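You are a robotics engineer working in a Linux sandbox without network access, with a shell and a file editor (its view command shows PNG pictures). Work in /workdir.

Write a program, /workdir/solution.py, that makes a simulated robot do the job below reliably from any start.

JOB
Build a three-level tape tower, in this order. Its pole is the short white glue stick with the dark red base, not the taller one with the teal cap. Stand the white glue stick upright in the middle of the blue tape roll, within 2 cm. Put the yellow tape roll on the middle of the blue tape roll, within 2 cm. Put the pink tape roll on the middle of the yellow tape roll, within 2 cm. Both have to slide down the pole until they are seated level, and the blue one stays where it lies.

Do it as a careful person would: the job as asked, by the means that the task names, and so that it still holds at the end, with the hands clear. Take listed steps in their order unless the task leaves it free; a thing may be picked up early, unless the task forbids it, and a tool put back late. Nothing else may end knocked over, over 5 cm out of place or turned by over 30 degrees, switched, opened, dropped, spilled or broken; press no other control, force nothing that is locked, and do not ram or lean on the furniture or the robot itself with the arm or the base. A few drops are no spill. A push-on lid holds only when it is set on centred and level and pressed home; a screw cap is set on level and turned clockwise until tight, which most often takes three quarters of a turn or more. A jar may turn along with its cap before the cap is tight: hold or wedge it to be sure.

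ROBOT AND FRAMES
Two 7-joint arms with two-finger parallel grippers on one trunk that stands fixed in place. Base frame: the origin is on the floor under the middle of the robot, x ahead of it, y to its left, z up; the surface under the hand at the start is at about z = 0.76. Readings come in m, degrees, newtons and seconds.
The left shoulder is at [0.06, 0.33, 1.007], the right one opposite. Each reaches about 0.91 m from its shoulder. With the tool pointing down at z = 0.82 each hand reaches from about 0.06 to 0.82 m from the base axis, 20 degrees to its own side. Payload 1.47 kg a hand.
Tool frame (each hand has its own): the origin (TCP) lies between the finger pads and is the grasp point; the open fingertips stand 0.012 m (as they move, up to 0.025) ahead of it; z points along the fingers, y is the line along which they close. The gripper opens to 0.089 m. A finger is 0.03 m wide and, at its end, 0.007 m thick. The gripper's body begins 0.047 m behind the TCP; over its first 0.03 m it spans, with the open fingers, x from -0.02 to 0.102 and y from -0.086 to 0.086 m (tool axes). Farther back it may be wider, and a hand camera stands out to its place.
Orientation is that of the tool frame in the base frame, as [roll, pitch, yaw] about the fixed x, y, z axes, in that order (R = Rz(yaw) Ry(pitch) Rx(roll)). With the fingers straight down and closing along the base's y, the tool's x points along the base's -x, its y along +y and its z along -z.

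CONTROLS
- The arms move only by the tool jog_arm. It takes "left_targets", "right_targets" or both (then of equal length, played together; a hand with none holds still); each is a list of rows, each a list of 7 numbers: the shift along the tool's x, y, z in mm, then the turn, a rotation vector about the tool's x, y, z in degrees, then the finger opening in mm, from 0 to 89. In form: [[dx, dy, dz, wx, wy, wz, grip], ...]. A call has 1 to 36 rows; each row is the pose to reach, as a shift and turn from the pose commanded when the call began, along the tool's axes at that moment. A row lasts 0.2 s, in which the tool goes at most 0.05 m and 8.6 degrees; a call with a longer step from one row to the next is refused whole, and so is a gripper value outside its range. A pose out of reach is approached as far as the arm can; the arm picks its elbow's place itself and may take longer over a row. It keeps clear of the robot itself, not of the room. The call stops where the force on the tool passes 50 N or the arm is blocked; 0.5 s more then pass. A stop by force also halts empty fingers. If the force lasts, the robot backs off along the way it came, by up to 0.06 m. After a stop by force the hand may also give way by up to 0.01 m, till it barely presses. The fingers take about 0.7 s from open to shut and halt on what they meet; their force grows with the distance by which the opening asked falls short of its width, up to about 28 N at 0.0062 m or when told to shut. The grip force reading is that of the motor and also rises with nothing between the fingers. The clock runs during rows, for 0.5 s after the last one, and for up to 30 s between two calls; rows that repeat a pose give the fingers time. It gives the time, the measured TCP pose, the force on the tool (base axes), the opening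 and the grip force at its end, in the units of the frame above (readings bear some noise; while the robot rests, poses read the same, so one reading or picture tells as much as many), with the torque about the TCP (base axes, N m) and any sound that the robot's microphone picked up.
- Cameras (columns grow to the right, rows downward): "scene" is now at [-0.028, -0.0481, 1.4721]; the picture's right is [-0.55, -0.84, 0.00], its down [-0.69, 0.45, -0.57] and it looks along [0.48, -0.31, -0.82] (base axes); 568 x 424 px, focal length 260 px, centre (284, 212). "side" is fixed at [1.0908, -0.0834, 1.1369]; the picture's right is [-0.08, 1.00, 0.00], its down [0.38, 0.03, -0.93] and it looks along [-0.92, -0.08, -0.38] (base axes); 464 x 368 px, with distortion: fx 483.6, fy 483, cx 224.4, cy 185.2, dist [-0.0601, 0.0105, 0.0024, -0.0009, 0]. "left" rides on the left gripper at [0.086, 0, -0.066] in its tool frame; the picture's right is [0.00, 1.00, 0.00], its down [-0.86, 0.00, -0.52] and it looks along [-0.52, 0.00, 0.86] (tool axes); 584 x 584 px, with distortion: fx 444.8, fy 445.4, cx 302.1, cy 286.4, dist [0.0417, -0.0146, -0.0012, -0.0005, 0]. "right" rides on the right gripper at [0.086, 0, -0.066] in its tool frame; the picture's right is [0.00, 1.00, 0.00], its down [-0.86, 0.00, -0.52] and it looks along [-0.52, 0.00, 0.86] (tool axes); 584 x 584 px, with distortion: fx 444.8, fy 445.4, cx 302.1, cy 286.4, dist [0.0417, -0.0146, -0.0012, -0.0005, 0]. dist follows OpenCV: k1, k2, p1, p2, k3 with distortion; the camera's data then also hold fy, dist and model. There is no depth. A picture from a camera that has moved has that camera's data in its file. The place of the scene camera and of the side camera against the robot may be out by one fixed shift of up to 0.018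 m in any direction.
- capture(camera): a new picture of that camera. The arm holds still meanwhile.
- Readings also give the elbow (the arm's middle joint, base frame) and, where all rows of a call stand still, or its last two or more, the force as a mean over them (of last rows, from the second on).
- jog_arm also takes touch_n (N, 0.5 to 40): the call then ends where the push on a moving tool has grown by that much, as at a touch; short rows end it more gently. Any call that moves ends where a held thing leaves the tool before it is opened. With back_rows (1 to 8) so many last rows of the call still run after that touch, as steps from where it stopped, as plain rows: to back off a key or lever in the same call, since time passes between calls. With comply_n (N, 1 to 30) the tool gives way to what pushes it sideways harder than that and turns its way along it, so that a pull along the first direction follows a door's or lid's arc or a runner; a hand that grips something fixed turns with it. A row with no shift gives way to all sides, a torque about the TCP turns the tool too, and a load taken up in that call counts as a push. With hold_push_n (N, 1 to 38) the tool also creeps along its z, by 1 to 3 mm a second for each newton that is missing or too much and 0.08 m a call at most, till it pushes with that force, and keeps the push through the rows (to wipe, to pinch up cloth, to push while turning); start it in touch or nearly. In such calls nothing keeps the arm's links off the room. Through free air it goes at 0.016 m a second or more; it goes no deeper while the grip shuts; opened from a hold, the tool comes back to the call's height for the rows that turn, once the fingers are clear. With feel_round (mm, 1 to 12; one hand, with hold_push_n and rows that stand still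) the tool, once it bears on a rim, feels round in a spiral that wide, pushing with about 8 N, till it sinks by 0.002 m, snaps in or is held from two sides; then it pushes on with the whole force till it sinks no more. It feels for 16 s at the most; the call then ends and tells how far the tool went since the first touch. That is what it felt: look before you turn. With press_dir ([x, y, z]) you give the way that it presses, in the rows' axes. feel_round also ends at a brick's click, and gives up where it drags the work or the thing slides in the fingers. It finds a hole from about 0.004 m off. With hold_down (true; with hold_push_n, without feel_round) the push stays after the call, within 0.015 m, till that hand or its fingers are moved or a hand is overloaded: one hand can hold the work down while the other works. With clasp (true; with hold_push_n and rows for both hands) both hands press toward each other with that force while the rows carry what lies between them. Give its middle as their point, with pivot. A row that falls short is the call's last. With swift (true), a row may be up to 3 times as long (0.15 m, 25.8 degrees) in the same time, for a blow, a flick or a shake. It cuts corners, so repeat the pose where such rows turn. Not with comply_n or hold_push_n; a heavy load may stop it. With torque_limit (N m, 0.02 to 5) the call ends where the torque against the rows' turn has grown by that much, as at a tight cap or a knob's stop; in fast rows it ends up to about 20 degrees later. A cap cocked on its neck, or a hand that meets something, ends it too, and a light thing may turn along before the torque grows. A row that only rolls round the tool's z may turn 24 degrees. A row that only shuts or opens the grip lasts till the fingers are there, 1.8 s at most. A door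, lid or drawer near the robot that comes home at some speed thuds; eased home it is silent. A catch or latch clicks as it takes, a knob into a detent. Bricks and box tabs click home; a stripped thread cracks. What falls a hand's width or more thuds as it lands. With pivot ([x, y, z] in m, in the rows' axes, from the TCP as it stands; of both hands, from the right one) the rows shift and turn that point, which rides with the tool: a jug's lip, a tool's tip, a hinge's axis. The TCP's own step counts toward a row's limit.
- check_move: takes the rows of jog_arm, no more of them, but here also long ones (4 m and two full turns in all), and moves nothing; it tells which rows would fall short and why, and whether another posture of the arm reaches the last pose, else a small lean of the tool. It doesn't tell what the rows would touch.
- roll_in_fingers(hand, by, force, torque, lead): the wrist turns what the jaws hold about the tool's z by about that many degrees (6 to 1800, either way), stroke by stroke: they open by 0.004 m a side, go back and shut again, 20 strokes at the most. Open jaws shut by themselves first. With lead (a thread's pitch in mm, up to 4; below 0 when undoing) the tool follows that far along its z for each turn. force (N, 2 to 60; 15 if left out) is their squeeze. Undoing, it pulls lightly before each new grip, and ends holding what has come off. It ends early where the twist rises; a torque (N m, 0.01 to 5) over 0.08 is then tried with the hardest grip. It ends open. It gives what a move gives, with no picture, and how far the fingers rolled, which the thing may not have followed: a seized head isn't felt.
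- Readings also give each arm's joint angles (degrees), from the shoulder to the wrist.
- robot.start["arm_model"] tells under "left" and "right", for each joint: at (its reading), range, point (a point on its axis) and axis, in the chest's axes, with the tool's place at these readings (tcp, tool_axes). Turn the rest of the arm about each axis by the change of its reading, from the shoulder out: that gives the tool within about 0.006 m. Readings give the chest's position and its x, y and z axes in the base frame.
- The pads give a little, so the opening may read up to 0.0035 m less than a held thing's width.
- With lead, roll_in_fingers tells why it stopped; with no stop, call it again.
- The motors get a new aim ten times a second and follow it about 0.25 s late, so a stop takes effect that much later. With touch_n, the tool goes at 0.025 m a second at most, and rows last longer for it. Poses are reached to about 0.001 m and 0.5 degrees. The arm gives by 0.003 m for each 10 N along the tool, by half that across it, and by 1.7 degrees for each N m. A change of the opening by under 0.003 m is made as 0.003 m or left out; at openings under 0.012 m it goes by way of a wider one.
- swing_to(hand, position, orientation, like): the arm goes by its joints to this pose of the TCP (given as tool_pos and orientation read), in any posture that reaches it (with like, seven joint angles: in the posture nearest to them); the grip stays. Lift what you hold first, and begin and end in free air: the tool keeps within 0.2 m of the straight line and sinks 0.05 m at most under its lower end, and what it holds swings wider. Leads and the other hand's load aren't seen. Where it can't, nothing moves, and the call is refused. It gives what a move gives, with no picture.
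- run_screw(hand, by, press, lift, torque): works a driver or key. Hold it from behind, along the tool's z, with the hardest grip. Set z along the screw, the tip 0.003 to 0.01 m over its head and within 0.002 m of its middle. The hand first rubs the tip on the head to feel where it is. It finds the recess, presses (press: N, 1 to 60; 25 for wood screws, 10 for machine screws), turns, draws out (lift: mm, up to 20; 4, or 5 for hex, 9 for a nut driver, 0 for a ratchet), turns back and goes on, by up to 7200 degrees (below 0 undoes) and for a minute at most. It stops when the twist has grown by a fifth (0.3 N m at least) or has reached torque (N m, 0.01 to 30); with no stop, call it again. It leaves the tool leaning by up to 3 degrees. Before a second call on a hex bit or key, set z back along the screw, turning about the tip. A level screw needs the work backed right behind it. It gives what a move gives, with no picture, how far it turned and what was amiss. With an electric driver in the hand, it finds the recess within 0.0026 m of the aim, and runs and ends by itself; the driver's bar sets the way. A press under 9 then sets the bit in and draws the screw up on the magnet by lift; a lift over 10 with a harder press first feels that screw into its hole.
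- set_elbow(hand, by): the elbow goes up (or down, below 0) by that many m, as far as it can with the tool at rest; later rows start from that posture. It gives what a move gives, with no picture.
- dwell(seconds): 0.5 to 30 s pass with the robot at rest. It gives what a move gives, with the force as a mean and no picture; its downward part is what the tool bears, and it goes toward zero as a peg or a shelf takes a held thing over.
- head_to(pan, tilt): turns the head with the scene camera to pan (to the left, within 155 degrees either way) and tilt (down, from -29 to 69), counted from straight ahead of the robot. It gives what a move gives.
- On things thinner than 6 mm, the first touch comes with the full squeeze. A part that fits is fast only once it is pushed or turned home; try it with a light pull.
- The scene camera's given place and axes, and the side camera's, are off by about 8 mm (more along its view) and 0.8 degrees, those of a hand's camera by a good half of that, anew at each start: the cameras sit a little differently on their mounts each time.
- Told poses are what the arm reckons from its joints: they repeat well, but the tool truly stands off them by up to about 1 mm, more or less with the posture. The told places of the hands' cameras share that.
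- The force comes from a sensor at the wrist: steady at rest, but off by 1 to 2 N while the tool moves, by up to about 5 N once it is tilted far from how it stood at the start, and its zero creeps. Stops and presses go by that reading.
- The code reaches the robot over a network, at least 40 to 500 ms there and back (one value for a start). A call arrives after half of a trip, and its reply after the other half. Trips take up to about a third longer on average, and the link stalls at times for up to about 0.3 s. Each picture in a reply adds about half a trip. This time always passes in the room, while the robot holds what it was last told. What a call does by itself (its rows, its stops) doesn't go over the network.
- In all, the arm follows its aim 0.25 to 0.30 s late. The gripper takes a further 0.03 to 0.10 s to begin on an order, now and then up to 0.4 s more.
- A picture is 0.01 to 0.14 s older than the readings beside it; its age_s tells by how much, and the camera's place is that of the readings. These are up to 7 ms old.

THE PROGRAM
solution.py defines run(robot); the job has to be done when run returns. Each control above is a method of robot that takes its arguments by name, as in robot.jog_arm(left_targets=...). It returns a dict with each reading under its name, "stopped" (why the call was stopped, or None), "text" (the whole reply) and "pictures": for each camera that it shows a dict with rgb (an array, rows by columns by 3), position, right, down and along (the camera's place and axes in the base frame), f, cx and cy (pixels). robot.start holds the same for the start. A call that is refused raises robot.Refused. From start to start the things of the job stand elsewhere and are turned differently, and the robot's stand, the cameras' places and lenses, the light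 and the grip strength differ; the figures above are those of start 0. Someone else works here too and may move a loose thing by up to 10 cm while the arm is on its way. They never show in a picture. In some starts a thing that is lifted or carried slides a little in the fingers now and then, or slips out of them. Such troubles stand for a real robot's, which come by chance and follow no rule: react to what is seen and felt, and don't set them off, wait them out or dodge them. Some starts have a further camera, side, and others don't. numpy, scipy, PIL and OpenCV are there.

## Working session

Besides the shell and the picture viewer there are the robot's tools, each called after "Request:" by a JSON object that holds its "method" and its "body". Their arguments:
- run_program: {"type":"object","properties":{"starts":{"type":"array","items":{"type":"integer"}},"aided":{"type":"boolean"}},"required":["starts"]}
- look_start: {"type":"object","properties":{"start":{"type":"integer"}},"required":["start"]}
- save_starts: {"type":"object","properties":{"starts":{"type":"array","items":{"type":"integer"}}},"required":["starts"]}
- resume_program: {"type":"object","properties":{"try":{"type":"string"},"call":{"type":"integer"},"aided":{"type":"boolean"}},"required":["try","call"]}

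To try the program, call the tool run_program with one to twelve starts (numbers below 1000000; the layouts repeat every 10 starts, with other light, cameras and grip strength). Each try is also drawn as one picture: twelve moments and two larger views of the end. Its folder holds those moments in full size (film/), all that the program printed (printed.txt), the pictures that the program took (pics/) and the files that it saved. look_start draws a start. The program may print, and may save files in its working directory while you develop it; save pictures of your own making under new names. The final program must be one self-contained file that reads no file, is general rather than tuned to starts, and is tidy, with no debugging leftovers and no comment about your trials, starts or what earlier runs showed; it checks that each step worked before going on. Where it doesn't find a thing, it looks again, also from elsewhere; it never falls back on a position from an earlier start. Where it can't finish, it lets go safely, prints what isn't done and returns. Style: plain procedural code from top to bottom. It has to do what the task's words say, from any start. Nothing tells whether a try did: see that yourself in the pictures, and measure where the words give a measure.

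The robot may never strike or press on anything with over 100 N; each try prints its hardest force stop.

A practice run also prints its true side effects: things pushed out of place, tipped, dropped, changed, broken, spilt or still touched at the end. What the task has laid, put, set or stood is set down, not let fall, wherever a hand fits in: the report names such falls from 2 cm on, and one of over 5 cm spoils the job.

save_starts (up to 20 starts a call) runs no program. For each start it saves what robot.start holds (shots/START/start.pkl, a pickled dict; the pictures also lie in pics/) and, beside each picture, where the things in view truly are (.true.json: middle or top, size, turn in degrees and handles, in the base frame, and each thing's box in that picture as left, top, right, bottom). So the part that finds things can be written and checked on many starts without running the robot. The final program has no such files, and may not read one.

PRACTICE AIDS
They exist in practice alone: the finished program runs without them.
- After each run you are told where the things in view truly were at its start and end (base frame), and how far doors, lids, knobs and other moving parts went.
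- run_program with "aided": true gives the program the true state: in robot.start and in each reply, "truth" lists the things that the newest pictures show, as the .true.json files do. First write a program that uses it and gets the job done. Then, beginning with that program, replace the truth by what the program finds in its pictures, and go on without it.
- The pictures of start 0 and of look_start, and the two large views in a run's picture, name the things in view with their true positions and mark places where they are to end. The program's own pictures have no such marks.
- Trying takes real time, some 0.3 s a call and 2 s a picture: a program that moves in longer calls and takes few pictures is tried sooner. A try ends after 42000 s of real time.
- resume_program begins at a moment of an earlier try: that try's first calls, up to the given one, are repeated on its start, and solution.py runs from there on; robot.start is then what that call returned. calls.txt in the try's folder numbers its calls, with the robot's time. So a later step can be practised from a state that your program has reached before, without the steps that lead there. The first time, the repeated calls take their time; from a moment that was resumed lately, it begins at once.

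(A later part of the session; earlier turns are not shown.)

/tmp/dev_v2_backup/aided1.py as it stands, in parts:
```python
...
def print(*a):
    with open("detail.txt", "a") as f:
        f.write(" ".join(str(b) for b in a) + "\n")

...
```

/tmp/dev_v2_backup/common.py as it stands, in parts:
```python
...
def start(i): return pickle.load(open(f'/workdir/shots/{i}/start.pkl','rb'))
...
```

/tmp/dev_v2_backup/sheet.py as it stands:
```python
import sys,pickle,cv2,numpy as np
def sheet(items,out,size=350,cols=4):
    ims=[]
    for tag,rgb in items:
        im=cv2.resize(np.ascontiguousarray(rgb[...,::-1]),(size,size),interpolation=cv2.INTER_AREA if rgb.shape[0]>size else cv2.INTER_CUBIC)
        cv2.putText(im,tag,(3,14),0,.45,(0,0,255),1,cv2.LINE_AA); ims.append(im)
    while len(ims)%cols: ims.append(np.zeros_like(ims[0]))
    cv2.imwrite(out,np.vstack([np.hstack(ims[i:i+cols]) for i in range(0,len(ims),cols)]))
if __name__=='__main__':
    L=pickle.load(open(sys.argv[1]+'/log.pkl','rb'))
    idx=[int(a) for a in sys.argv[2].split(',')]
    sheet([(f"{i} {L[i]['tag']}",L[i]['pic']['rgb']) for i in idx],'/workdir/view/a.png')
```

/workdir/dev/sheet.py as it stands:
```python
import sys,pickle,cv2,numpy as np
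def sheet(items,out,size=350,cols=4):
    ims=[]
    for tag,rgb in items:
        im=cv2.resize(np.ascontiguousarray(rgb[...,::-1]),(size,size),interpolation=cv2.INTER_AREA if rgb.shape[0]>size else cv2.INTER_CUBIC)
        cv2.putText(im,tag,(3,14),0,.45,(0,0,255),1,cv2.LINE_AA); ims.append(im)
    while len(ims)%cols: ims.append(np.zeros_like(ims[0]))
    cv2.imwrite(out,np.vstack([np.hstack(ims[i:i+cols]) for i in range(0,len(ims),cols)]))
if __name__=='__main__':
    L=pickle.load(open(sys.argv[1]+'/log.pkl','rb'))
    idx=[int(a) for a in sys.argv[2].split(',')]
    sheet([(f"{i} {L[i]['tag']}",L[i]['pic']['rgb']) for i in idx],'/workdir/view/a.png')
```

```bash
cd /workdir && python3 dev/summ.py 013_start51 | cut -c1-420 | grep -v "PRINT" | head -20; grep -v "where {\|fit_tipped\|note_things" runs/013_start51/detail.txt | awk '/plan \[.stick/{f=1} f' | sed 's/ j \[[^]]*\]//' | sed "s/, ('\(pink\|green\).*//" | cut -c1-200 | sed -n 7,150p | grep -v "o 0.088"
```

```text
013_start51 93 pics ['s:r h23 t30', 's:r h34 t30*', 's:r h115 t-30*', 's:l h-89 t60*', 's:l h-30 t10', 'y:l h-9 t10', 's:r h52 t40*', 's:r h-127 t-20*', 's:r h52 t20*', 's:r h-128 t-30*', 's:r h52 t30*', 's:r h-128 t-30*', 's:r h52 t20*', 's:r h-127 t-30*', 's:r h52 t30*', 's:r h-128 t-30*', 's:r h52 t30*', 's:r h-128 t-20*', 's:r h52 t20*', 's:r h-128 t-20*', 's:r h52 t20*', 's:r h-128 t-20*', 's:r h52 t20*', 's:r h
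    moved stick pic 17 succeeds>next_step>inspect_tower>look_at [ 0.757 -0.045  0.77 ] [0.57  0.028 0.77 ] tilt 90
    moved stick pic 20 succeeds>next_step>inspect_tower>look_at [0.57  0.028 0.77 ] [0.573 0.04  0.77 ] tilt 90
    moved stick pic 23 succeeds>next_step>inspect_tower>look_at [0.573 0.04  0.77 ] [0.574 0.04  0.797] tilt 0
    moved stick pic 35 succeeds>next_step>inspect_tower>look_at [ 0.617 -0.078  0.797] [ 0.771 -0.181  0.77 ] tilt 90
    moved blue pic 35 succeeds>next_step>inspect_tower>look_at [ 0.617 -0.078  0.767] [ 0.628 -0.076  0.767] tilt 0
      #38 66.7 r n5 [ 0.7147 -0.1327  0.8493] [-180  -30   23] j [ 20  33  -3 103  18  14 -22] o 0.0099 F [0.2, 0.1, 0.0] stopped in row 4 (right hand): the held thing left the tool; the commanded pose is now the measured one 
      #76 128.5 r n6 [0.5727 0.007  0.8424] [180 -60  95] j [ -30   54   59  109   31   31 -110] o 0.0099 F [0.1, -0.6, -0.1] stopped in row 6 (right hand): the held thing left the tool; the commanded pose is now the measured one 
  #34 61.8 r n2 [ 0.7498 -0.0351  0.8179] [-180  -30   23] o 0.0189 F [0.1, -0.1, 0.5]  
  #35 63.0 r n3 [ 0.7503 -0.0362  0.8476] [-180  -30   23] o 0.0189 F [0.0, -0.2, 0.1]  
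 #36 pic 13 transfer>stack>stack>see_hold [('stick', [0.756, -0.034, 0.827], 0), ('yellow', [0.559, 0.258, 0.767], 0), ('blue', [0.617, -0.078, 0.767], 0)
* find_held ['stick'] -> [[-0.0235, 0.0004, 0.0543], [0.5005, 0.0093, -0.8657]] 0.2s
  #37 65.4 r n6 [ 0.7327 -0.0998  0.8484] [-180  -30   23] o 0.0189 F [0.2, -0.2, 0.0]  
  #38 66.7 r n5 [ 0.7147 -0.1327  0.8493] [-180  -30   23] o 0.0099 F [0.2, 0.1, 0.0] stopped in row 4 (right hand): the held thing left the tool; the commanded pose is now the measured one 
PRINT Setback: the glue stick has slipped in the fingers
  #39 67.9 r n2 [ 0.7149 -0.1327  0.8493] [-180  -30   23] o 0.0301 F [0.1, -0.1, 0.4]  
  #40 69.6 r n5 [ 0.7145 -0.133   0.9003] [-180  -30   23] o 0.0301 F [0.1, -0.3, 0.1]  
  #41 71.4 r n6 [ 0.6036 -0.0842  0.9   ] [180 -25  24] o 0.089 F [0.1, -0.1, 0.2]  
 #42 pic 14 succeeds>next_step>inspect_tower>look_at [('stick', [0.757, -0.045, 0.77], 90), ('yellow', [0.559, 0.258, 0.767], 0), ('blue', [0.617, -0.078, 0.767], 0)
* read_tower [3] -> True 0.1s
  #43 73.4 r n5 [ 0.7082 -0.1339  0.8992] [-180  -24   17] o 0.089 F [0.1, -0.1, 0.0]  
 #44 pic 15 next_step>transfer>locate>look_at [('stick', [0.757, -0.045, 0.77], 90), ('yellow', [0.559, 0.258, 0.767], 0), ('blue', [0.617, -0.078, 0.767], 0)
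* plan ['stick'] -> ['right', [0.7591, -0.0428, 0.7916, 34.2262, 30.0], [[-0.0177, -0.0, 0.0261], [0.5, 0.0, -0.866]], [0.57, 0.03, 0.7601]] 0.2s
  #45 76.3 r n5 [ 0.7586 -0.0433  0.9007] [-180  -30   34] o 0.089 F [-0.1, -0.4, 0.2]  
  #46 78.2 r n6 [ 0.759  -0.0424  0.8261] [180 -30  34] o 0.0486 F [0.1, -0.2, 0.2]  
 #47 pic 16 succeeds>next_step>transfer>take [('stick', [0.757, -0.045, 0.77], 90), ('yellow', [0.559, 0.258, 0.767], 0), ('blue', [0.617, -0.078, 0.767], 0)
  #48 80.2 r n2 [ 0.7601 -0.0432  0.827 ] [-180  -30   34] o 0.0486 F [0.1, -0.2, 0.3]  
  #49 82.7 r n9 [ 0.7599 -0.0432  0.7918] [180 -30  34] o 0.0486 F [0.0, -0.3, 0.3]  
  #50 84.2 r n2 [ 0.7599 -0.0431  0.7918] [180 -30  34] o 0.0192 F [0.1, -0.3, 0.2]  
  #51 85.4 r n3 [ 0.7594 -0.0432  0.8214] [-180  -30   34] o 0.0189 F [0.2, -0.3, 0.3]  
  #52 86.9 r n4 [ 0.728  -0.03    0.8222] [180 -30  48] o 0.0189 F [0.2, -0.3, 0.4]  
  #53 88.3 r n4 [ 0.6962 -0.0173  0.8217] [-180  -30   61] o 0.0189 F [0.0, -0.1, 0.2]  
  #54 89.8 r n4 [ 0.6645 -0.0062  0.8212] [180 -30  75] o 0.0189 F [0.1, -0.3, 0.2]  
  #55 91.3 r n4 [0.6327 0.0076 0.8216] [180 -30  89] o 0.0189 F [0.1, -0.4, 0.0]  
  #56 92.7 r n4 [0.6006 0.02   0.8217] [-180  -30  102] o 0.0189 F [0.1, -0.4, 0.0]  
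  #57 94.2 r n4 [0.5689 0.0322 0.8211] [180 -30 115] o 0.0189 F [0.1, -0.2, 0.2]  
  #58 96.2 r n7 [0.5692 0.0323 0.7983] [180 -30 115] o 0.0189 F [-0.2, -0.3, 0.3]  
  #59 98.3 r n16 [0.5692 0.0322 0.7932] [180 -30 115] o 0.0189 F [-0.1, -0.1, 0.6] stopped in row 7 (right hand): the force on the tool changed by as much as was asked; the commanded pose now lies on 
* lower ['right', 'stick'] -> 0.0016 5.0s
  #60 99.6 r n2 [0.5692 0.0322 0.7931] [180 -30 115] o 0.0387 F [-0.2, -0.3, 0.1]  
  #61 102.0 r n9 [0.5694 0.0327 0.9005] [180 -30 115] o 0.0387 F [-0.1, -0.3, 0.1]  
  #62 105.5 r n14 [ 0.6043 -0.0842  0.9007] [180 -25  24] o 0.089 F [0.1, -0.3, 0.2]  
 #63 pic 17 succeeds>next_step>inspect_tower>look_at [('stick', [0.57, 0.028, 0.77], 90), ('yellow', [0.559, 0.258, 0.767], 0), ('blue', [0.617, -0.078, 0.767], 0)
* read_tower [3] -> True 0.1s
  #64 107.6 r n5 [0.5576 0.0218 0.9001] [-180  -25   35] o 0.089 F [0.0, -0.1, 0.2]  
 #65 pic 18 next_step>transfer>locate>look_at [('stick', [0.57, 0.028, 0.77], 90), ('yellow', [0.559, 0.258, 0.767], 0), ('blue', [0.617, -0.078, 0.767], 0)
* plan ['stick'] -> ['right', [0.5639, 0.0426, 0.7916, 115.4045, -30.0], [[-0.0346, -0.0, 0.0454], [0.866, -0.0, -0.5]], [0.5707, 0.0284, 0.7601]] 0.1s
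  #66 112.3 r n14 [0.5636 0.0423 0.8997] [180  30 115] o 0.089 F [-0.1, 0.0, 0.1]  
  #67 114.2 r n6 [0.564  0.0425 0.8265] [180  30 115] o 0.0486 F [0.0, -0.4, 0.3]  
 #68 pic 19 succeeds>next_step>transfer>take [('stick', [0.57, 0.028, 0.77], 90), ('yellow', [0.559, 0.258, 0.767], 0), ('blue', [0.617, -0.078, 0.767], 0)
  #69 116.4 r n2 [0.564  0.0425 0.8268] [180  30 115] o 0.0486 F [-0.1, -0.3, 0.2]  
  #70 118.9 r n9 [0.5641 0.0418 0.7916] [-180   30  115] o 0.0486 F [-0.2, -0.3, 0.3]  
  #71 120.3 r n2 [0.5641 0.0419 0.7918] [-180   30  115] o 0.0189 F [0.1, -0.1, 0.6]  
  #72 121.6 r n3 [0.5638 0.0428 0.8216] [-180   30  115] o 0.0189 F [-0.2, -0.4, 0.5]  
  #73 122.9 r n3 [0.5637 0.0427 0.8426] [-180   30  115] o 0.0189 F [-0.2, -0.1, 0.1]  
  #74 124.7 r n6 [ 0.5883 -0.0147  0.8436] [180   0 109] o 0.0189 F [-0.1, -0.5, 0.2]  
  #75 126.6 r n6 [ 0.5805 -0.0048  0.8423] [-180  -30  102] o 0.0189 F [-0.1, -0.6, 0.0]  
  #76 128.5 r n6 [0.5727 0.007  0.8424] [180 -60  95] o 0.0099 F [0.1, -0.6, -0.1] stopped in row 6 (right hand): the held thing left the tool; the commanded pose is now the measured one 
PRINT Setback: the glue stick has slipped in the fingers
  #77 129.8 r n2 [0.5726 0.0073 0.8426] [180 -60  95] o 0.0301 F [-0.1, -0.4, 0.2]  
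  #78 131.4 r n5 [0.5721 0.0067 0.8999] [180 -60  95] o 0.0301 F [-0.4, -0.4, 0.0]  
  #79 134.5 r n12 [ 0.6045 -0.0837  0.9004] [-180  -25   24] o 0.089 F [-0.1, -0.3, 0.3]  
 #80 pic 20 succeeds>next_step>inspect_tower>look_at [('stick', [0.573, 0.04, 0.77], 90), ('yellow', [0.559, 0.258, 0.767], 0), ('blue', [0.617, -0.078, 0.767], 0)
* read_tower [3] -> True 0.1s
  #81 136.5 r n5 [0.5589 0.0206 0.8992] [180 -25  35] o 0.089 F [-0.2, -0.3, 0.3]  
 #82 pic 21 next_step>transfer>locate>look_at [('stick', [0.573, 0.04, 0.77], 90), ('yellow', [0.559, 0.258, 0.767], 0), ('blue', [0.617, -0.078, 0.767], 0)
* plan ['stick'] -> ['left', [0.5733, 0.0611, 0.7878, -88.8124, 60.0], [[0.013, 0.0, 0.059], [-0.5, -0.0, -0.866]], [0.5738, 0.0405, 0.7601]] 0.1s
  #83 142.3 r n19 [ 0.3998 -0.4603  0.9984] [-180    0  -21] o 0.089 F [0.0, -0.2, 0.2]  
  #84 146.5 l n18 [0.574  0.0604 0.9   ] [-180  -60  -89] o 0.089 F [-0.3, -1.5, 1.2]  
  #85 148.6 l n7 [0.5726 0.0617 0.8234] [180 -60 -88] o 0.0486 F [-0.2, -1.2, 1.1]  
 #86 pic 22 succeeds>next_step>transfer>take [('stick', [0.573, 0.04, 0.77], 90), ('yellow', [0.559, 0.258, 0.767], 0), ('blue', [0.617, -0.078, 0.767], 0)
  #87 150.8 l n2 [0.5709 0.0596 0.8225] [180 -60 -88] o 0.0486 F [-0.3, -1.2, 1.3]  
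  #88 153.1 l n8 [0.5711 0.0603 0.788 ] [180 -60 -89] o 0.0486 F [-0.4, -1.1, 1.2]  
  #89 154.3 l n2 [0.5711 0.0603 0.7881] [180 -60 -89] o 0.0189 F [-0.4, -1.3, 1.2]  
  #90 155.6 l n3 [0.5707 0.0597 0.8179] [180 -60 -88] o 0.0189 F [-0.2, -1.4, 1.5]  
  #91 156.9 l n3 [0.571  0.0603 0.8475] [180 -60 -88] o 0.0189 F [-0.4, -1.1, 1.0]  
  #92 158.8 l n6 [ 0.582  -0.0062  0.8481] [-180  -42  -57] o 0.0189 F [-0.4, -0.4, 1.6]  
  #93 160.9 l n6 [0.5898 0.0109 0.8482] [180 -24 -25] o 0.0189 F [-0.1, 0.1, 0.7]  
  #94 162.8 l n6 [0.5906 0.0272 0.8471] [-180   -6    7] o 0.0189 F [-0.2, 0.0, -0.1]  
  #95 164.6 l n6 [0.5881 0.044  0.8481] [180  12  39] o 0.0189 F [0.2, -0.5, -0.5]  
  #96 166.5 l n6 [0.5795 0.058  0.8475] [180  30  70] o 0.0189 F [0.1, -0.8, 0.1]  
  #97 168.6 l n7 [0.5796 0.0569 0.8233] [180  30  70] o 0.0189 F [0.0, -0.7, 0.2]  
  #98 171.1 l n15 [0.5807 0.0574 0.8175] [-180   30   71] o 0.0189 F [0.2, -0.8, 1.0] stopped in row 9 (left hand): the force on the tool changed by as much as was asked; the commanded pose now lies o
* lower ['left', 'stick'] -> -0.0002 5.3s
  #99 172.3 l n2 [0.5807 0.0574 0.8175] [-180   30   71] o 0.0387 F [-0.2, -0.8, 0.6]  
  #100 174.4 l n7 [0.5802 0.0571 0.9005] [180  30  70] o 0.0387 F [-0.1, -0.6, 0.1]  
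  #101 178.6 l n18 [ 0.6048 -0.0685  0.8997] [-180  -25  -36] o 0.089 F [-0.1, 0.2, 1.0]  
 #102 pic 23 succeeds>next_step>inspect_tower>look_at [('stick', [0.574, 0.04, 0.797], 0), ('yellow', [0.559, 0.258, 0.767], 0), ('blue', [0.617, -0.078, 0.767], 0)
* read_tower [3] -> True 0.1s
  #103 180.8 l n6 [0.56   0.0487 0.8998] [180 -25 -29] o 0.089 F [0.0, 0.1, 0.9]  
 #104 pic 24 next_step>transfer>locate>look_at [('stick', [0.574, 0.04, 0.797], 0), ('yellow', [0.559, 0.258, 0.767], 0), ('blue', [0.617, -0.078, 0.767], 0)
* plan ['stick'] -> ['left', [0.5713, 0.0395, 0.8193, -29.6088, 10.0], [[-0.008, 0.0, 0.0587], [0.1736, 0.0, -0.9848]], None] 0.2s
  #105 183.3 l n4 [0.5713 0.0385 0.8995] [-180  -10  -30] o 0.089 F [-0.2, 0.1, 0.4]  
  #106 184.6 l n3 [0.5719 0.0398 0.8797] [-180  -10  -30] o 0.0486 F [0.0, 0.0, 0.4]  
 #107 pic 25 succeeds>next_step>transfer>take [('stick', [0.574, 0.04, 0.797], 0), ('yellow', [0.559, 0.258, 0.767], 0), ('blue', [0.617, -0.078, 0.767], 0)
  #108 186.5 l n2 [0.5712 0.0394 0.8797] [-180  -10  -30] o 0.0486 F [0.2, 0.1, 0.5]  
  #109 189.9 l n14 [0.5719 0.0398 0.8186] [-180  -10  -30] o 0.0486 F [0.2, -0.1, 0.3]  
  #110 191.4 l n2 [0.5719 0.0399 0.8188] [-180  -10  -30] o 0.0189 F [0.2, -0.1, 0.6]  
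  #111 192.9 l n4 [0.5716 0.0392 0.85  ] [180 -10 -29] o 0.0189 F [0.1, 0.0, 0.2]  
 #112 pic 26 transfer>stack>stack>see_hold [('stick', [0.574, 0.04, 0.828], 0), ('yellow', [0.559, 0.258, 0.767], 0), ('blue', [0.617, -0.078, 0.767], 0)
* find_held ['stick'] -> [[-0.0079, 0.0005, 0.0583], [0.1807, 0.0041, -0.9835]] 0.5s
  #113 195.1 l n4 [0.5744 0.0078 0.8483] [-180  -10  -32] o 0.0189 F [0.0, 0.0, 0.7]  
  #114 196.5 l n4 [ 0.5783 -0.0226  0.8489] [-180  -11  -34] o 0.0189 F [0.2, 0.3, 0.3]  
  #115 198.0 l n4 [ 0.5812 -0.0545  0.8493] [180 -10 -37] o 0.0189 F [0.2, 0.0, 0.3]  
 #116 pic 27 transfer>stack>stack>see_hold [('stick', [0.584, -0.054, 0.827], 0), ('yellow', [0.559, 0.258, 0.767], 0), ('blue', [0.617, -0.078, 0.767], 0)
* find_held ['stick'] -> [[-0.0082, 0.0002, 0.059], [0.1777, 0.0053, -0.9841]] 0.4s
* read_tower [1] -> True 0.1s
  #117 200.1 l n4 [ 0.6149 -0.0778  0.8502] [180 -10 -36] o 0.0189 F [0.0, -0.1, 0.2]  
 #118 pic 28 transfer>stack>stack>see_hold [('stick', [0.618, -0.077, 0.828], 1), ('yellow', [0.559, 0.258, 0.767], 0), ('blue', [0.617, -0.078, 0.767], 0)
* find_held ['stick'] -> [[-0.0078, 0.0, 0.0584], [0.1786, 0.007, -0.9839]] 0.4s
  #119 201.8 l n2 [ 0.6133 -0.0788  0.8492] [-180  -10  -36] o 0.0189 F [0.0, -0.3, 0.3]  
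  #120 204.1 l n8 [ 0.6139 -0.0775  0.8244] [180 -10 -36] o 0.0189 F [-0.1, -0.2, 0.2]  
  #121 206.5 l n15 [ 0.6139 -0.0779  0.8189] [180 -10 -36] o 0.0189 F [-0.1, -0.3, 0.9] stopped in row 9 (left hand): the force on the tool changed by as much as was asked; the commanded pose now lies
* lower ['left', 'stick'] -> -0.0001 5.7s
  #122 208.0 l n2 [ 0.6139 -0.0779  0.8189] [180 -10 -36] o 0.0387 F [0.1, -0.2, 0.6]  
  #123 210.0 l n7 [ 0.6138 -0.0783  0.8999] [-180  -10  -36] o 0.0387 F [0.2, 0.1, 0.4]  
  #124 211.3 l n3 [ 0.6041 -0.0705  0.8998] [180 -25 -36] o 0.089 F [0.0, 0.2, 1.0]  
 #125 pic 29 succeeds>next_step>inspect_tower>look_at [('stick', [0.617, -0.078, 0.797], 0), ('yellow', [0.559, 0.258, 0.767], 0), ('blue', [0.617, -0.078, 0.767], 0)
* read_tower [3] -> True 0.1s
  #126 214.9 l n13 [0.5461 0.2608 0.9007] [180 -20  -8] o 0.089 F [0.1, -0.1, 0.6]  
 #127 pic 30 next_step>transfer>locate>look_at [('stick', [0.617, -0.078, 0.797], 0), ('yellow', [0.559, 0.258, 0.767], 0), ('blue', [0.617, -0.078, 0.767], 0)
* plan ['yellow'] -> ['left', [0.5568, 0.2554, 0.7882, -8.5363, 10.0], [[-0.0029, 0.0, 0.028], [0.1736, 0.0, -0.9848]], None] 0.1s
  #128 217.2 l n3 [0.5569 0.2548 0.9008] [-180  -10   -8] o 0.089 F [-0.1, 0.0, 0.2]  
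  #129 219.2 l n7 [0.5574 0.2555 0.8229] [-180  -10   -9] o 0.0621 F [0.0, 0.0, 0.4]  
 #130 pic 31 succeeds>next_step>transfer>take [('stick', [0.617, -0.078, 0.797], 0), ('yellow', [0.559, 0.258, 0.767], 0), ('blue', [0.617, -0.078, 0.767], 0)
  #131 221.1 l n2 [0.5561 0.2558 0.8229] [-180  -10   -8] o 0.0621 F [0.0, -0.1, 0.4]  
  #132 223.3 l n8 [0.5567 0.2547 0.788 ] [180 -10  -8] o 0.0621 F [0.0, 0.1, 0.4]  
  #133 225.1 l n2 [0.5571 0.2547 0.7881] [180 -10  -8] o 0.0406 F [0.0, 0.0, 0.3]  
  #134 226.6 l n4 [0.5573 0.2552 0.8182] [180 -10  -8] o 0.0406 F [0.1, 0.1, 0.3]  
 #135 pic 32 transfer>stack>stack>see_hold [('stick', [0.617, -0.078, 0.797], 0), ('yellow', [0.559, 0.257, 0.798], 3), ('blue', [0.617, -0.078, 0.767], 0)
* find_held ['yellow'] -> [[-0.0037, 0.0011, 0.0287], [0.1356, -0.0148, -0.9906]] 0.3s
  #136 228.6 l n4 [0.5497 0.2154 0.8192] [180  -9 -12] o 0.0406 F [-0.1, -0.2, 0.4]  
  #137 230.1 l n4 [0.543  0.1749 0.8189] [-180   -9  -16] o 0.0406 F [0.0, 0.1, 0.2]  
  #138 231.5 l n4 [0.5388 0.137  0.819 ] [180  -9 -19] o 0.0406 F [0.1, 0.2, 0.3]  
  #139 232.6 l n2 [0.5394 0.1369 0.8297] [180  -9 -19] o 0.0406 F [0.1, 0.0, 0.2]  
  #140 234.0 l n4 [0.54   0.0976 0.8284] [-180   -9  -22] o 0.0406 F [0.0, -0.1, 0.1]  
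  #141 235.5 l n4 [0.5457 0.059  0.8191] [-180   -8  -26] o 0.0406 F [0.0, -0.1, 0.3]  
  #142 236.9 l n4 [0.5557 0.021  0.819 ] [180  -9 -29] o 0.0406 F [-0.1, 0.3, 0.2]  
  #143 238.4 l n4 [ 0.5687 -0.0172  0.8188] [-180   -8  -33] o 0.0406 F [0.0, -0.1, 0.3]  
  #144 239.8 l n4 [ 0.5845 -0.0558  0.8196] [180  -8 -36] o 0.0406 F [0.0, -0.6, 0.3]  
  #145 241.5 l n5 [ 0.5848 -0.0551  0.8778] [180  -8 -36] o 0.0406 F [0.0, -0.2, 0.1]  
 #146 pic 33 transfer>stack>stack>see_hold [('stick', [0.617, -0.078, 0.797], 0), ('yellow', [0.587, -0.054, 0.858], 3), ('blue', [0.617, -0.078, 0.767], 0)
* find_held ['yellow'] -> [[-0.0037, 0.001, 0.0285], [0.1399, -0.0263, -0.9898]] 0.3s
* read_tower [1] -> True 0.0s
  #147 243.4 l n4 [ 0.6085 -0.0727  0.8773] [180  -8 -37] o 0.0406 F [-0.4, -0.2, 0.1]  
PRINT Setback: the left hand did not get to where it was sent
 #148 pic 34 empty_hand>succeeds>put_down_nearby>see_hold [('stick', [0.617, -0.078, 0.797], 0), ('yellow', [0.611, -0.071, 0.858], 2), ('blue', [0.617, -0.078, 0.767], 0)
* find_held ['yellow'] -> [[-0.0031, 0.001, 0.0278], [0.1363, -0.0191, -0.9905]] 0.3s
  #149 245.9 l n6 [ 0.5673 -0.0767  0.8689] [180  -8 -69] o 0.0406 F [0.1, -0.3, 0.2]  
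  #150 247.1 l n6 [ 0.57   -0.0965  0.8684] [-180   -8  -84] o 0.0406 F [-0.2, -0.1, 0.3]  
PRINT Setback: the left hand did not get to where it was sent
  #151 254.8 l n35 [ 0.5699 -0.0968  0.8017] [-180   -8  -84] o 0.0406 F [0.0, -0.1, 0.2]  
```

```bash
cd /workdir && ls runs/013_start51; sed -n '144,152p' runs/013_start51/calls.txt | cut -c1-400; grep -E "^  #(8[4-9]|9[0-9]|10[0-3]|11[3-9]|12[0-9]|14[3-9]|15[0-2]) " runs/013_start51/detail.txt | cut -c1-120
```

```text
calls.txt
detail.txt
film
film.png
log.pkl
pics
printed.txt
solution.py
state.pkl
144 239.8 s jog_arm
145 241.5 s jog_arm
146 241.7 s capture
147 243.4 s jog_arm
148 243.5 s capture
149 245.9 s jog_arm
150 247.1 s jog_arm
151 254.8 s jog_arm
152 256.5 s jog_arm
  #84 146.5 l n18 [0.574  0.0604 0.9   ] [-180  -60  -89] j [ 126  -65 -103  118   -5   28  -81] o 0.089 F [-0.3, -1.5, 
  #85 148.6 l n7 [0.5726 0.0617 0.8234] [180 -60 -88] j [ 130  -72 -110  118   -8   23  -86] o 0.0486 F [-0.2, -1.2, 1.1
  #87 150.8 l n2 [0.5709 0.0596 0.8225] [180 -60 -88] j [ 130  -72 -110  118   -8   23  -86] o 0.0486 F [-0.3, -1.2, 1.3
  #88 153.1 l n8 [0.5711 0.0603 0.788 ] [180 -60 -89] j [ 131  -75 -113  116  -10   22  -89] o 0.0486 F [-0.4, -1.1, 1.2
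  #89 154.3 l n2 [0.5711 0.0603 0.7881] [180 -60 -89] j [ 131  -75 -113  116  -10   22  -89] o 0.0189 F [-0.4, -1.3, 1.2
  #90 155.6 l n3 [0.5707 0.0597 0.8179] [180 -60 -88] j [ 130  -72 -110  118   -9   23  -86] o 0.0189 F [-0.2, -1.4, 1.5
  #91 156.9 l n3 [0.571  0.0603 0.8475] [180 -60 -88] j [ 128  -70 -108  119   -8   25  -84] o 0.0189 F [-0.4, -1.1, 1.0
  #92 158.8 l n6 [ 0.582  -0.0062  0.8481] [-180  -42  -57] j [ 166  -35 -133  124    9   -5  -47] o 0.0189 F [-0.4, -0.
  #93 160.9 l n6 [0.5898 0.0109 0.8482] [180 -24 -25] j [ 175  -30 -143  112  -47   25   40] o 0.0189 F [-0.1, 0.1, 0.7]
  #94 162.8 l n6 [0.5906 0.0272 0.8471] [-180   -6    7] j [ 176  -40 -135   94  -38   56   60] o 0.0189 F [-0.2, 0.0, -
  #95 164.6 l n6 [0.5881 0.044  0.8481] [180  12  39] j [ 166  -50 -125   85  -30   68   82] o 0.0189 F [0.2, -0.5, -0.5
  #96 166.5 l n6 [0.5795 0.058  0.8475] [180  30  70] j [ 150  -50 -120  100  -15   51   99] o 0.0189 F [0.1, -0.8, 0.1]
  #97 168.6 l n7 [0.5796 0.0569 0.8233] [180  30  70] j [ 151  -52 -122  100  -16   49   98] o 0.0189 F [0.0, -0.7, 0.2]
  #98 171.1 l n15 [0.5807 0.0574 0.8175] [-180   30   71] j [ 152  -53 -122   99  -16   49   98] o 0.0189 F [0.2, -0.8, 
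  #99 172.3 l n2 [0.5807 0.0574 0.8175] [-180   30   71] j [ 152  -53 -122   99  -16   49   98] o 0.0387 F [-0.2, -0.8, 
  #100 174.4 l n7 [0.5802 0.0571 0.9005] [180  30  70] j [ 148  -46 -116   97  -13   57  100] o 0.0387 F [-0.1, -0.6, 0.
  #101 178.6 l n18 [ 0.6048 -0.0685  0.8997] [-180  -25  -36] j [ 166  -52 -112   95  -67   49   37] o 0.089 F [-0.1, 0.
  #103 180.8 l n6 [0.56   0.0487 0.8998] [180 -25 -29] j [ 138  -39 -103  120  -65   39   44] o 0.089 F [0.0, 0.1, 0.9] 
  #113 195.1 l n4 [0.5744 0.0078 0.8483] [-180  -10  -32] j [ 159  -51 -112  100  -58   58   34] o 0.0189 F [0.0, 0.0, 0
  #114 196.5 l n4 [ 0.5783 -0.0226  0.8489] [-180  -11  -34] j [ 165  -54 -114   95  -59   59   34] o 0.0189 F [0.2, 0.3
  #115 198.0 l n4 [ 0.5812 -0.0545  0.8493] [180 -10 -37] j [ 171  -56 -115   88  -59   62   31] o 0.0189 F [0.2, 0.0, 0
  #117 200.1 l n4 [ 0.6149 -0.0778  0.8502] [180 -10 -36] j [ 175  -71 -103   74  -73   74   30] o 0.0189 F [0.0, -0.1, 
  #119 201.8 l n2 [ 0.6133 -0.0788  0.8492] [-180  -10  -36] j [ 176  -72 -102   73  -74   76   30] o 0.0189 F [0.0, -0.
  #120 204.1 l n8 [ 0.6139 -0.0775  0.8244] [180 -10 -36] j [ 175  -73 -104   75  -76   73   32] o 0.0189 F [-0.1, -0.2,
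  #121 206.5 l n15 [ 0.6139 -0.0779  0.8189] [180 -10 -36] j [ 175  -74 -104   75  -76   72   32] o 0.0189 F [-0.1, -0.3
  #122 208.0 l n2 [ 0.6139 -0.0779  0.8189] [180 -10 -36] j [ 175  -74 -104   75  -76   72   32] o 0.0387 F [0.1, -0.2, 
  #123 210.0 l n7 [ 0.6138 -0.0783  0.8999] [-180  -10  -36] j [175 -75 -90  71 -81  86  30] o 0.0387 F [0.2, 0.1, 0.4] 
  #124 211.3 l n3 [ 0.6041 -0.0705  0.8998] [180 -25 -36] j [161 -75 -89  94 -91  70  41] o 0.089 F [0.0, 0.2, 1.0]  
  #126 214.9 l n13 [0.5461 0.2608 0.9007] [180 -20  -8] j [105 -75 -77 131 -86  77  51] o 0.089 F [0.1, -0.1, 0.6]  
  #128 217.2 l n3 [0.5569 0.2548 0.9008] [-180  -10   -8] j [114 -72 -79 120 -76  83  47] o 0.089 F [-0.1, 0.0, 0.2]  
  #129 219.2 l n7 [0.5574 0.2555 0.8229] [-180  -10   -9] j [114 -77 -88 123 -86  77  49] o 0.0621 F [0.0, 0.0, 0.4]  
  #143 238.4 l n4 [ 0.5687 -0.0172  0.8188] [-180   -8  -33] j [160 -78 -94  94 -83  80  41] o 0.0406 F [0.0, -0.1, 0.3]
  #144 239.8 l n4 [ 0.5845 -0.0558  0.8196] [180  -8 -36] j [168 -79 -95  84 -83  80  35] o 0.0406 F [0.0, -0.6, 0.3]  
  #145 241.5 l n5 [ 0.5848 -0.0551  0.8778] [180  -8 -36] j [169 -75 -90  81 -80  86  34] o 0.0406 F [0.0, -0.2, 0.1]  
  #147 243.4 l n4 [ 0.6085 -0.0727  0.8773] [180  -8 -37] j [175 -77 -90  71 -81  87  30] o 0.0406 F [-0.4, -0.2, 0.1]  
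  #149 245.9 l n6 [ 0.5673 -0.0767  0.8689] [180  -8 -69] j [170 -79 -88  81 -79  86   3] o 0.0406 F [0.1, -0.3, 0.2]  
  #150 247.1 l n6 [ 0.57   -0.0965  0.8684] [-180   -8  -84] j [176 -79 -88  74 -78  87 -14] o 0.0406 F [-0.2, -0.1, 0.3
  #151 254.8 l n35 [ 0.5699 -0.0968  0.8017] [-180   -8  -84] j [175 -84 -93  76 -82  81 -14] o 0.0406 F [0.0, -0.1, 0.2
  #152 256.5 l n5 [ 0.5702 -0.0967  0.7943] [-180   -8  -84] j [175 -84 -94  76 -82  80 -14] o 0.0406 F [-0.3, -0.3, 0.1
```

```bash
cd /workdir && grep -v "where {\|fit_tipped\|note_things" runs/013_start50/detail.txt | awk '/plan \[.stick/{f=1} f' | sed "s/, ('\(yellow\|pink\|green\).*//" | cut -c1-170 | grep -B4 -A1 "PRINT\|plan" | head -120; python3 dev/sheet.py runs/013_start50 15,16,17,18,19,20,21,22
```

```text
* plan ['stick'] -> ['right', [0.5881, -0.256, 0.8206, 7.9807, 0.0], [[0.0, 0.0, 0.0594], [0.0, 0.0, -1.0]], None] 0.1s
  #29 63.1 r n5 [ 0.5882 -0.2554  0.9013] [-180    0    8] j [ 39  19 -34 108  13  58  -9] o 0.0887 F [0.5, -0.5, 0.1]  
--
 #41 pic 15 transfer>stack>stack>see_hold [('stick', [0.629, -0.16, 0.827], 1)
* find_held ['stick'] -> [[0.0006, 0.0004, 0.0594], [-0.0182, -0.0013, -0.9998]] 0.6s
  #42 82.5 r n2 [ 0.6279 -0.1588  0.8504] [180   1  37] j [ 36  33 -23  94  15  57 -29] o 0.0188 F [0.2, 0.0, -0.3]  
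  #43 84.1 r n2 [ 0.6279 -0.1585  0.8512] [-180    1   36] j [ 36  33 -24  94  15  57 -29] o 0.0696 F [0.2, 0.0, -0.3]  
PRINT Setback: made-up drop
  #44 88.5 r n2 [ 0.6279 -0.1585  0.8512] [-180    1   36] j [ 36  33 -24  94  15  57 -29] o 0.0887 F [-0.1, 0.0, -0.1]  
--
  #46 92.5 r n6 [ 0.613  -0.1631  0.9011] [-180  -25   17] j [ 44  13 -27 124  15  21 -11] o 0.0887 F [0.3, -0.2, 0.0]  
 #47 pic 16 succeeds>next_step>inspect_tower>look_at [('stick', [0.587, -0.19, 0.777], 104)
* read_tower [3] -> True 0.1s
 #48 pic 17 next_step>transfer>locate>look_at [('stick', [0.587, -0.19, 0.777], 104)
* plan ['stick'] -> ['right', [0.5788, -0.1957, 0.7887, 42.3935, 0.0], [[0.0089, -0.0, 0.0274], [0.0, 0.0, -1.0]], [0.48, -0.24, 0.7612]] 0.3s
  #49 96.9 r n6 [ 0.579  -0.1963  0.9015] [180   0  42] j [ 37  18 -25 108   9  57 -34] o 0.0887 F [0.3, 0.0, -0.3]  
  #50 99.3 r n7 [ 0.5791 -0.1956  0.8231] [-180    0   43] j [ 37  25 -24 112  14  46 -38] o 0.0487 F [-0.1, 0.2, 0.3]  
 #51 pic 18 succeeds>next_step>transfer>take [('stick', [0.587, -0.19, 0.777], 104)
PRINT Setback: the glue stick is not to be seen under the hand
  #52 102.3 r n4 [ 0.5792 -0.1955  0.9019] [180   0  43] j [ 38  18 -26 107   9  57 -34] o 0.0887 F [0.0, -0.1, -0.4]  
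--
 #54 pic 19 succeeds>next_step>inspect_tower>look_at [('stick', [0.587, -0.19, 0.777], 104)
* read_tower [3] -> True 0.2s
  #55 106.3 r n2 [ 0.598  -0.1686  0.9004] [-180  -25   16] j [ 45  10 -28 128  13  19  -9] o 0.0887 F [0.3, 0.1, 0.0]  
 #56 pic 20 next_step>transfer>locate>look_at [('stick', [0.587, -0.19, 0.777], 104)
* plan ['stick'] -> ['right', [0.5796, -0.1953, 0.7896, 42.1187, 0.0], [[0.0088, -0.0, 0.0283], [0.0, 0.0, -1.0]], [0.48, -0.24, 0.7612]] 0.4s
  #57 110.3 r n6 [ 0.5795 -0.1958  0.9019] [180   0  42] j [ 40  18 -28 107  10  57 -34] o 0.0887 F [0.0, -0.2, -0.2]  
  #58 112.6 r n7 [ 0.5797 -0.1958  0.8249] [180   0  42] j [ 37  25 -25 111  14  46 -37] o 0.0487 F [0.2, -0.3, -0.1]  
 #59 pic 21 succeeds>next_step>transfer>take [('stick', [0.587, -0.19, 0.777], 104)
PRINT Setback: the glue stick is not to be seen under the hand
  #60 115.7 r n4 [ 0.5795 -0.1956  0.9012] [180   0  42] j [ 38  18 -26 107   9  57 -34] o 0.0887 F [0.3, 0.2, -0.2]  
--
  #63 119.8 r n2 [ 0.5991 -0.1698  0.9005] [180 -25  17] j [ 45  10 -28 128  13  19  -9] o 0.0887 F [0.3, 0.3, 0.2]  
 #64 pic 23 next_step>transfer>locate>look_at [('stick', [0.587, -0.19, 0.777], 104)
  #65 123.8 r n7 [ 0.5994 -0.1705  1.0621] [-180  -25   16] j [ 46  -2 -29 113  -1  45   1] o 0.0887 F [0.1, -0.1, -0.6]  
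 #66 pic 24 next_step>transfer>locate>look_at [('stick', [0.587, -0.19, 0.777], 104)
* plan ['stick'] -> ['right', [0.5683, -0.2054, 0.7889, 42.7074, 60.0], [[0.013, 0.0, 0.059], [-0.5, -0.0, -0.866]], [0.57, -0.24, 0.7612]] 0.1s
  #67 127.8 r n7 [ 0.5683 -0.2051  0.9004] [-180  -60   43] j [104 -55 -93 149  23 -21 -83] o 0.0887 F [-0.1, -0.1, -0.2]  
--
 #84 pic 26 succeeds>next_step>inspect_tower>look_at [('stick', [0.57, -0.256, 0.797], 0)
* read_tower [3] -> True 0.2s
  #85 165.6 r n5 [ 0.5559 -0.2428  0.9007] [180 -21  10] j [ 138  -45 -100  107  115  -57 -129] o 0.0884 F [0.5, 0.4, -0.3]  
 #86 pic 27 next_step>transfer>locate>look_at [('stick', [0.57, -0.256, 0.797], 0)
* plan ['stick'] -> ['right', [0.5706, -0.2535, 0.8206, 8.522, 0.0], [[0.0, 0.0, 0.0594], [0.0, 0.0, -1.0]], None] 0.2s
  #87 168.5 r n4 [ 0.5707 -0.2525  0.9009] [180   0   8] j [ 158  -63 -106   68  121  -87 -147] o 0.0884 F [-0.4, 0.2, -0.2]  
--
* find_held ['stick'] -> [[-0.0016, 0.0004, 0.0626], [-0.0198, 0.0007, -0.9998]] 0.3s
  #95 181.9 r n3 [ 0.5803 -0.2255  0.8534] [180   0  11] j [ 163  -68 -109   66  118  -84 -148] o 0.0188 F [0.1, 0.0, -0.4]  
  #96 183.4 r n3 [ 0.5855 -0.1972  0.8544] [180   1  14] j [ 170  -70 -108   57  116  -87 -151] o 0.0188 F [0.1, -0.2, 0.1]  
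  #97 184.7 r n3 [ 0.5908 -0.1721  0.8533] [-180    1   16] j [ 175  -79  -95   48  102  -95 -152] o 0.0188 F [-0.1, -0.4, -0.2]  
PRINT Setback: the right hand did not get to where it was sent
 #98 pic 30 empty_hand>succeeds>put_down_nearby>see_hold [('stick', [0.589, -0.175, 0.831], 1)
* find_held ['stick'] -> [[-0.0016, 0.0005, 0.0624], [-0.016, 0.0035, -0.9999]] 0.3s
  #99 188.5 r n7 [ 0.5724 -0.1806  0.854 ] [-180    1  -24] j [ 168  -74 -100   64  110  -89 -106] o 0.0168 F [0.3, 0.0, -0.4]  
PRINT Setback: the glue stick has slipped in the fingers
  #100 189.7 r n31 [ 0.5724 -0.1806  0.854 ] [-180    1  -24] j [ 168  -74  -99   64  110  -89 -106] o 0.0168 F [0.4, 0.0, -0.3] stopped in row 2 (right hand): the force 
--
 #104 pic 31 succeeds>next_step>inspect_tower>look_at [('stick', [0.57, -0.193, 0.797], 0)
* read_tower [3] -> True 0.2s
  #105 198.0 r n4 [ 0.5549 -0.1845  0.9009] [-180  -22   16] j [ 144  -62  -88  106   99  -72 -123] o 0.0887 F [-0.4, 0.2, -0.1]  
 #106 pic 32 next_step>transfer>locate>look_at [('stick', [0.57, -0.193, 0.797], 0)
* plan ['stick'] -> ['right', [0.5699, -0.1899, 0.8206, -24.6337, 0.0], [[0.0, 0.0, 0.0594], [0.0, 0.0, -1.0]], None] 0.2s
  #107 202.2 r n8 [ 0.57   -0.19    0.9003] [180   0 -25] j [ 167  -70  -98   63  112  -93 -106] o 0.0887 F [0.1, 0.4, -0.1]  
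--
 #114 pic 34 transfer>stack>stack>see_hold [('stick', [0.569, -0.193, 0.828], 0)
* find_held ['stick'] -> [[-0.0031, -0.0001, 0.0634], [-0.0097, 0.003, -0.9999]] 0.3s
  #115 216.0 r n7 [ 0.5912 -0.1896  0.8543] [180   0  16] j [ 171  -77  -96   54  103  -93 -151] o 0.0188 F [0.3, -0.1, -0.4]  
  #116 217.8 r n7 [ 0.5992 -0.1896  0.8544] [-180    0   37] j [ 174  -79  -94   47  101  -95 -176] o 0.0188 F [0.2, 0.4, -0.2]  
PRINT Setback: the right hand did not get to where it was sent
 #117 pic 35 empty_hand>succeeds>put_down_nearby>see_hold [('stick', [0.597, -0.193, 0.831], 1)
--
 #124 pic 36 succeeds>next_step>inspect_tower>look_at [('stick', [0.597, -0.193, 0.797], 0)
* read_tower [3] -> True 0.1s
  #125 234.0 r n3 [ 0.5816 -0.1954  0.9012] [-180  -24   14] j [ 145  -60  -92  102  100  -67 -125] o 0.0887 F [0.1, 0.1, -0.1]  
 #126 pic 37 next_step>transfer>locate>look_at [('stick', [0.597, -0.193, 0.797], 0)
* plan ['stick'] -> ['right', [0.5972, -0.1913, 0.8206, -25.5179, 0.0], [[0.0, 0.0, 0.0594], [0.0, 0.0, -1.0]], None] 0.3s
  #127 238.0 r n8 [ 0.5953 -0.1925  0.9002] [-180    0  -25] j [ 175  -72 -101   45  111  -95 -116] o 0.0887 F [0.2, 0.0, -0.2]  
  #128 239.6 r n3 [ 0.5954 -0.1925  0.9003] [-180    0  -25] j [ 175  -72 -101   45  111  -95 -116] o 0.0487 F [-0.1, -0.1, -0.2]  
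PRINT Setback: the right hand did not get to where it was sent
  #129 242.1 r n8 [ 0.6133 -0.1621  0.9019] [180 -25  17] j [ 154  -62  -96   91   99  -68 -130] o 0.0887 F [0.1, 0.0, -0.1]  
 #130 pic 38 succeeds>next_step>inspect_tower>look_at [('stick', [0.597, -0.193, 0.797], 0)
* read_tower [3] -> True 0.1s
  #131 244.4 r n3 [ 0.5829 -0.1955  0.9011] [-180  -24   15] j [ 145  -60  -92  102  100  -67 -125] o 0.0887 F [0.1, 0.1, -0.3]  
 #132 pic 39 next_step>transfer>locate>look_at [('stick', [0.597, -0.193, 0.797], 0)
* plan ['stick'] -> ['right', [0.5974, -0.1911, 0.8206, -65.5058, 0.0], [[0.0, 0.0, 0.0594], [0.0, 0.0, -1.0]], None] 0.2s
  #133 248.9 r n13 [ 0.595  -0.1914  0.9009] [-180   -1  -62] j [ 176  -71 -104   45  112  -94  -78] o 0.0887 F [0.2, -0.1, -0.5]  
--
* find_held ['stick'] -> [[-0.0023, -0.0004, 0.0648], [-0.0153, 0.0008, -0.9999]] 0.3s
  #141 261.5 r n2 [ 0.5985 -0.1934  0.8555] [180   0 -66] j [ 174  -75 -103   49  110  -91  -74] o 0.0188 F [0.1, -0.2, -0.2]  
  #142 263.9 r n7 [ 0.6075 -0.2069  0.8561] [180   0 -25] j [ 175  -78  -98   43  104  -94 -118] o 0.0188 F [0.2, -0.3, -0.5]  
  #143 265.7 r n7 [ 0.612  -0.2103  0.8563] [-180    0    5] j [ 176  -79  -95   40  100  -95 -150] o 0.0188 F [0.0, -0.3, -0.2]  
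PRINT Setback: the right hand did not get to where it was sent
 #144 pic 42 empty_hand>succeeds>put_down_nearby>see_hold [('stick', [0.61, -0.213, 0.832], 0)
--
 #151 pic 43 succeeds>next_step>inspect_tower>look_at [('stick', [0.61, -0.213, 0.797], 0)
* read_tower [3] -> True 0.1s
  #152 281.4 r n3 [ 0.595  -0.2133  0.9009] [-180  -24   12] j [ 144  -64  -90  100   96  -71 -125] o 0.0887 F [0.2, 0.3, -0.1]  
 #153 pic 44 next_step>transfer>locate>look_at [('stick', [0.61, -0.213, 0.797], 0)
* plan ['stick'] -> ['right', [0.6101, -0.2107, 0.8206, -67.7619, 0.0], [[0.0, 0.0, 0.0594], [0.0, 0.0, -1.0]], None] 0.2s
  #154 285.9 r n13 [ 0.6064 -0.2114  0.9003] [-180   -3  -58] j [ 175  -72 -101   43  106  -96  -85] o 0.0887 F [0.4, -0.1, -0.1]  
--
  #160 296.7 r n4 [ 0.6105 -0.2135  0.8503] [-180    0  -68] j [ 173  -78 -100   44  106  -92  -76] o 0.0188 F [-0.1, -0.4, -0.4]  
 #161 pic 46 transfer>stack>stack>see_hold [('stick', [0.61, -0.213, 0.827], 0)
* find_held ['stick'] -> [[-0.0023, -0.0002, 0.0628], [-0.0067, 0.0027, -1.0]] 0.3s
  #162 299.3 r n7 [ 0.6143 -0.2147  0.8522] [-180    0  -47] j [ 176  -79  -97   37  103  -94 -100] o 0.0188 F [0.1, 0.0, -0.4]  
PRINT Setback: the right hand did not get to where it was sent
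 #163 pic 47 empty_hand>succeeds>put_down_nearby>see_hold [('stick', [0.613, -0.215, 0.829], 0)
--
 #170 pic 48 succeeds>next_step>inspect_tower>look_at [('stick', [0.612, -0.215, 0.797], 0)
* read_tower [3] -> True 0.1s
  #171 316.1 r n3 [ 0.5984 -0.2151  0.9019] [180 -25  12] j [ 144  -66  -88  100   94  -72 -124] o 0.0887 F [0.0, 0.0, -0.6]  
 #172 pic 49 next_step>transfer>locate>look_at [('stick', [0.612, -0.215, 0.797], 0)
* plan ['stick'] -> ['right', [0.6128, -0.2127, 0.8206, -68.0217, 0.0], [[0.0, 0.0, 0.0594], [0.0, 0.0, -1.0]], None] 0.2s
  #173 320.5 r n13 [ 0.6084 -0.2143  0.9   ] [-180   -4  -55] j [ 175  -72 -101   43  106  -96  -88] o 0.0887 F [0.2, -0.1, -0.3]  
  #174 321.8 r n3 [ 0.6088 -0.2141  0.8895] [-180   -2  -62] j [ 175  -74 -100   41  106  -95  -83] o 0.0487 F [0.3, -0.3, -0.1]  
PRINT Setback: the right hand did not get to where it was sent
  #175 322.8 r n2 [ 0.608  -0.215   0.8955] [-180   -2  -62] j [ 175  -73 -100   41  107  -96  -83] o 0.0887 F [0.0, -0.3, -0.6]  
--
 #177 pic 50 succeeds>next_step>inspect_tower>look_at [('stick', [0.612, -0.215, 0.797], 0)
* read_tower [3] -> True 0.1s
```

```bash
cd /workdir && ls dev; cat > dev/fk.py <<'EOF'
import pickle,glob,numpy as np
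from scipy.spatial.transform import Rotation as R
S=pickle.load(open(sorted(glob.glob('/workdir/shots/*/start.pkl'))[0],'rb'))
M=S['arm_model']; CH=np.array(S['chest position'])
def joints(h):
    m=M[h]; return m['joints'] if 'joints' in m else m
def fk(h,q):
    m=M[h]; J=m['joints']; Rm=np.eye(3); t=np.zeros(3); pts=[]
    for j,a in zip(J,q):
        p=Rm@np.array(j['point'])+t; ax=Rm@np.array(j['axis']); pts.append(p+CH)
        r=R.from_rotvec(np.radians(a-j['at'])*ax).as_matrix(); Rm=r@Rm; t=r@(t-p)+p
    return np.array(pts), Rm@np.array(m['tcp'])+t+CH
if __name__=='__main__':
    for j in M['left']['joints']: print(j)
    for h,q in (('left',[40.7,-6.1,1.7,107.8,.2,78.3,-137.7]),('left',[126,-65,-103,118,-5,28,-81]),('left',[175,-30,-143,112,-47,25,40]),('left',[175,-77,-90,71,-81,87,30]),('left',[105,-75,-77,131,-86,77,51]),('right',[104,-55,-93,149,23,-21,-83]),('right',[175,-79,-95,48,102,-95,-152]),('right',[144,-62,-88,106,99,-72,-123]),('right',[39,19,-34,108,13,58,-9]),('right',[-30,54,59,109,31,31,-110])):
        p,t=fk(h,q); print(h,q,'elbow',p[3].round(3),'wrist',p[5].round(3),'tcp',t.round(3))
EOF
python3 dev/fk.py; grep -h -A1 " n[0-9]* \[ *0.[34][0-9]* *-\?0.4[56]" runs/008*/detail.txt | grep -o " [lr] n[0-9]* .* j \[[^]]*\]" | sed 's/n[0-9]* .* j/j/' | sort | uniq | awk 'NR%4==0' | head -30
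```

```text
aided1.py
build.sh
common.py
crops.py
ed.py
final.py
lib0.py
mode.py
mounts.pkl
old_head.py
old_see.py
part_dev.py
part_fault.py
part_head.py
part_job.py
part_move.py
part_plan.py
part_see.py
relief.py
sheet.py
stats.py
summ.py
t2.py
t3.py
t4.py
t5.py
t6.py
t7.py
t8.py
t9.py
t_see.py
v1
v2
 l j [ -9 -22 -11 133  -4  69   4]
 l j [ 108   23 -106  114   40   59  -50]
 l j [ 13  26  -5 103   4  26  -3]
 l j [ 17 -27 -32 133 -15  70  13]
 l j [ 28  -1 -19 138  -1  23   1]
 l j [ 52  53 -53  82  60  41 -32]
 l j [-18  -8  39 141  10  27  -7]
 l j [-36 -14  57 142  23  31 -17]
 l j [-55 -25  29 133  13  70 -12]
 r j [  2  -5  14 116   1  44  -1]
 r j [ -4 -22 -15 133  -6  69   5]
 r j [ 15 -26 -31 133 -14  70  12]
 r j [ 21 -27 -36 132 -16  71  15]
 r j [ 39  -5 -22 116  -3  44   2]
 r j [ 43  12 -11 118   3  41  -2]
 r j [-151   30  138  132  -21   73   18]
 r j [-21 -21   0 133   0  69   0]
 r j [-40 -23  16 133   7  69  -6]Traceback (most recent call last):
  File "/workdir/dev/fk.py", line 14, in <module>
    for j in M['left']['joints']: print(j)
             ~~~~~~~~~^^^^^^^^^^
KeyError: 'joints'
```

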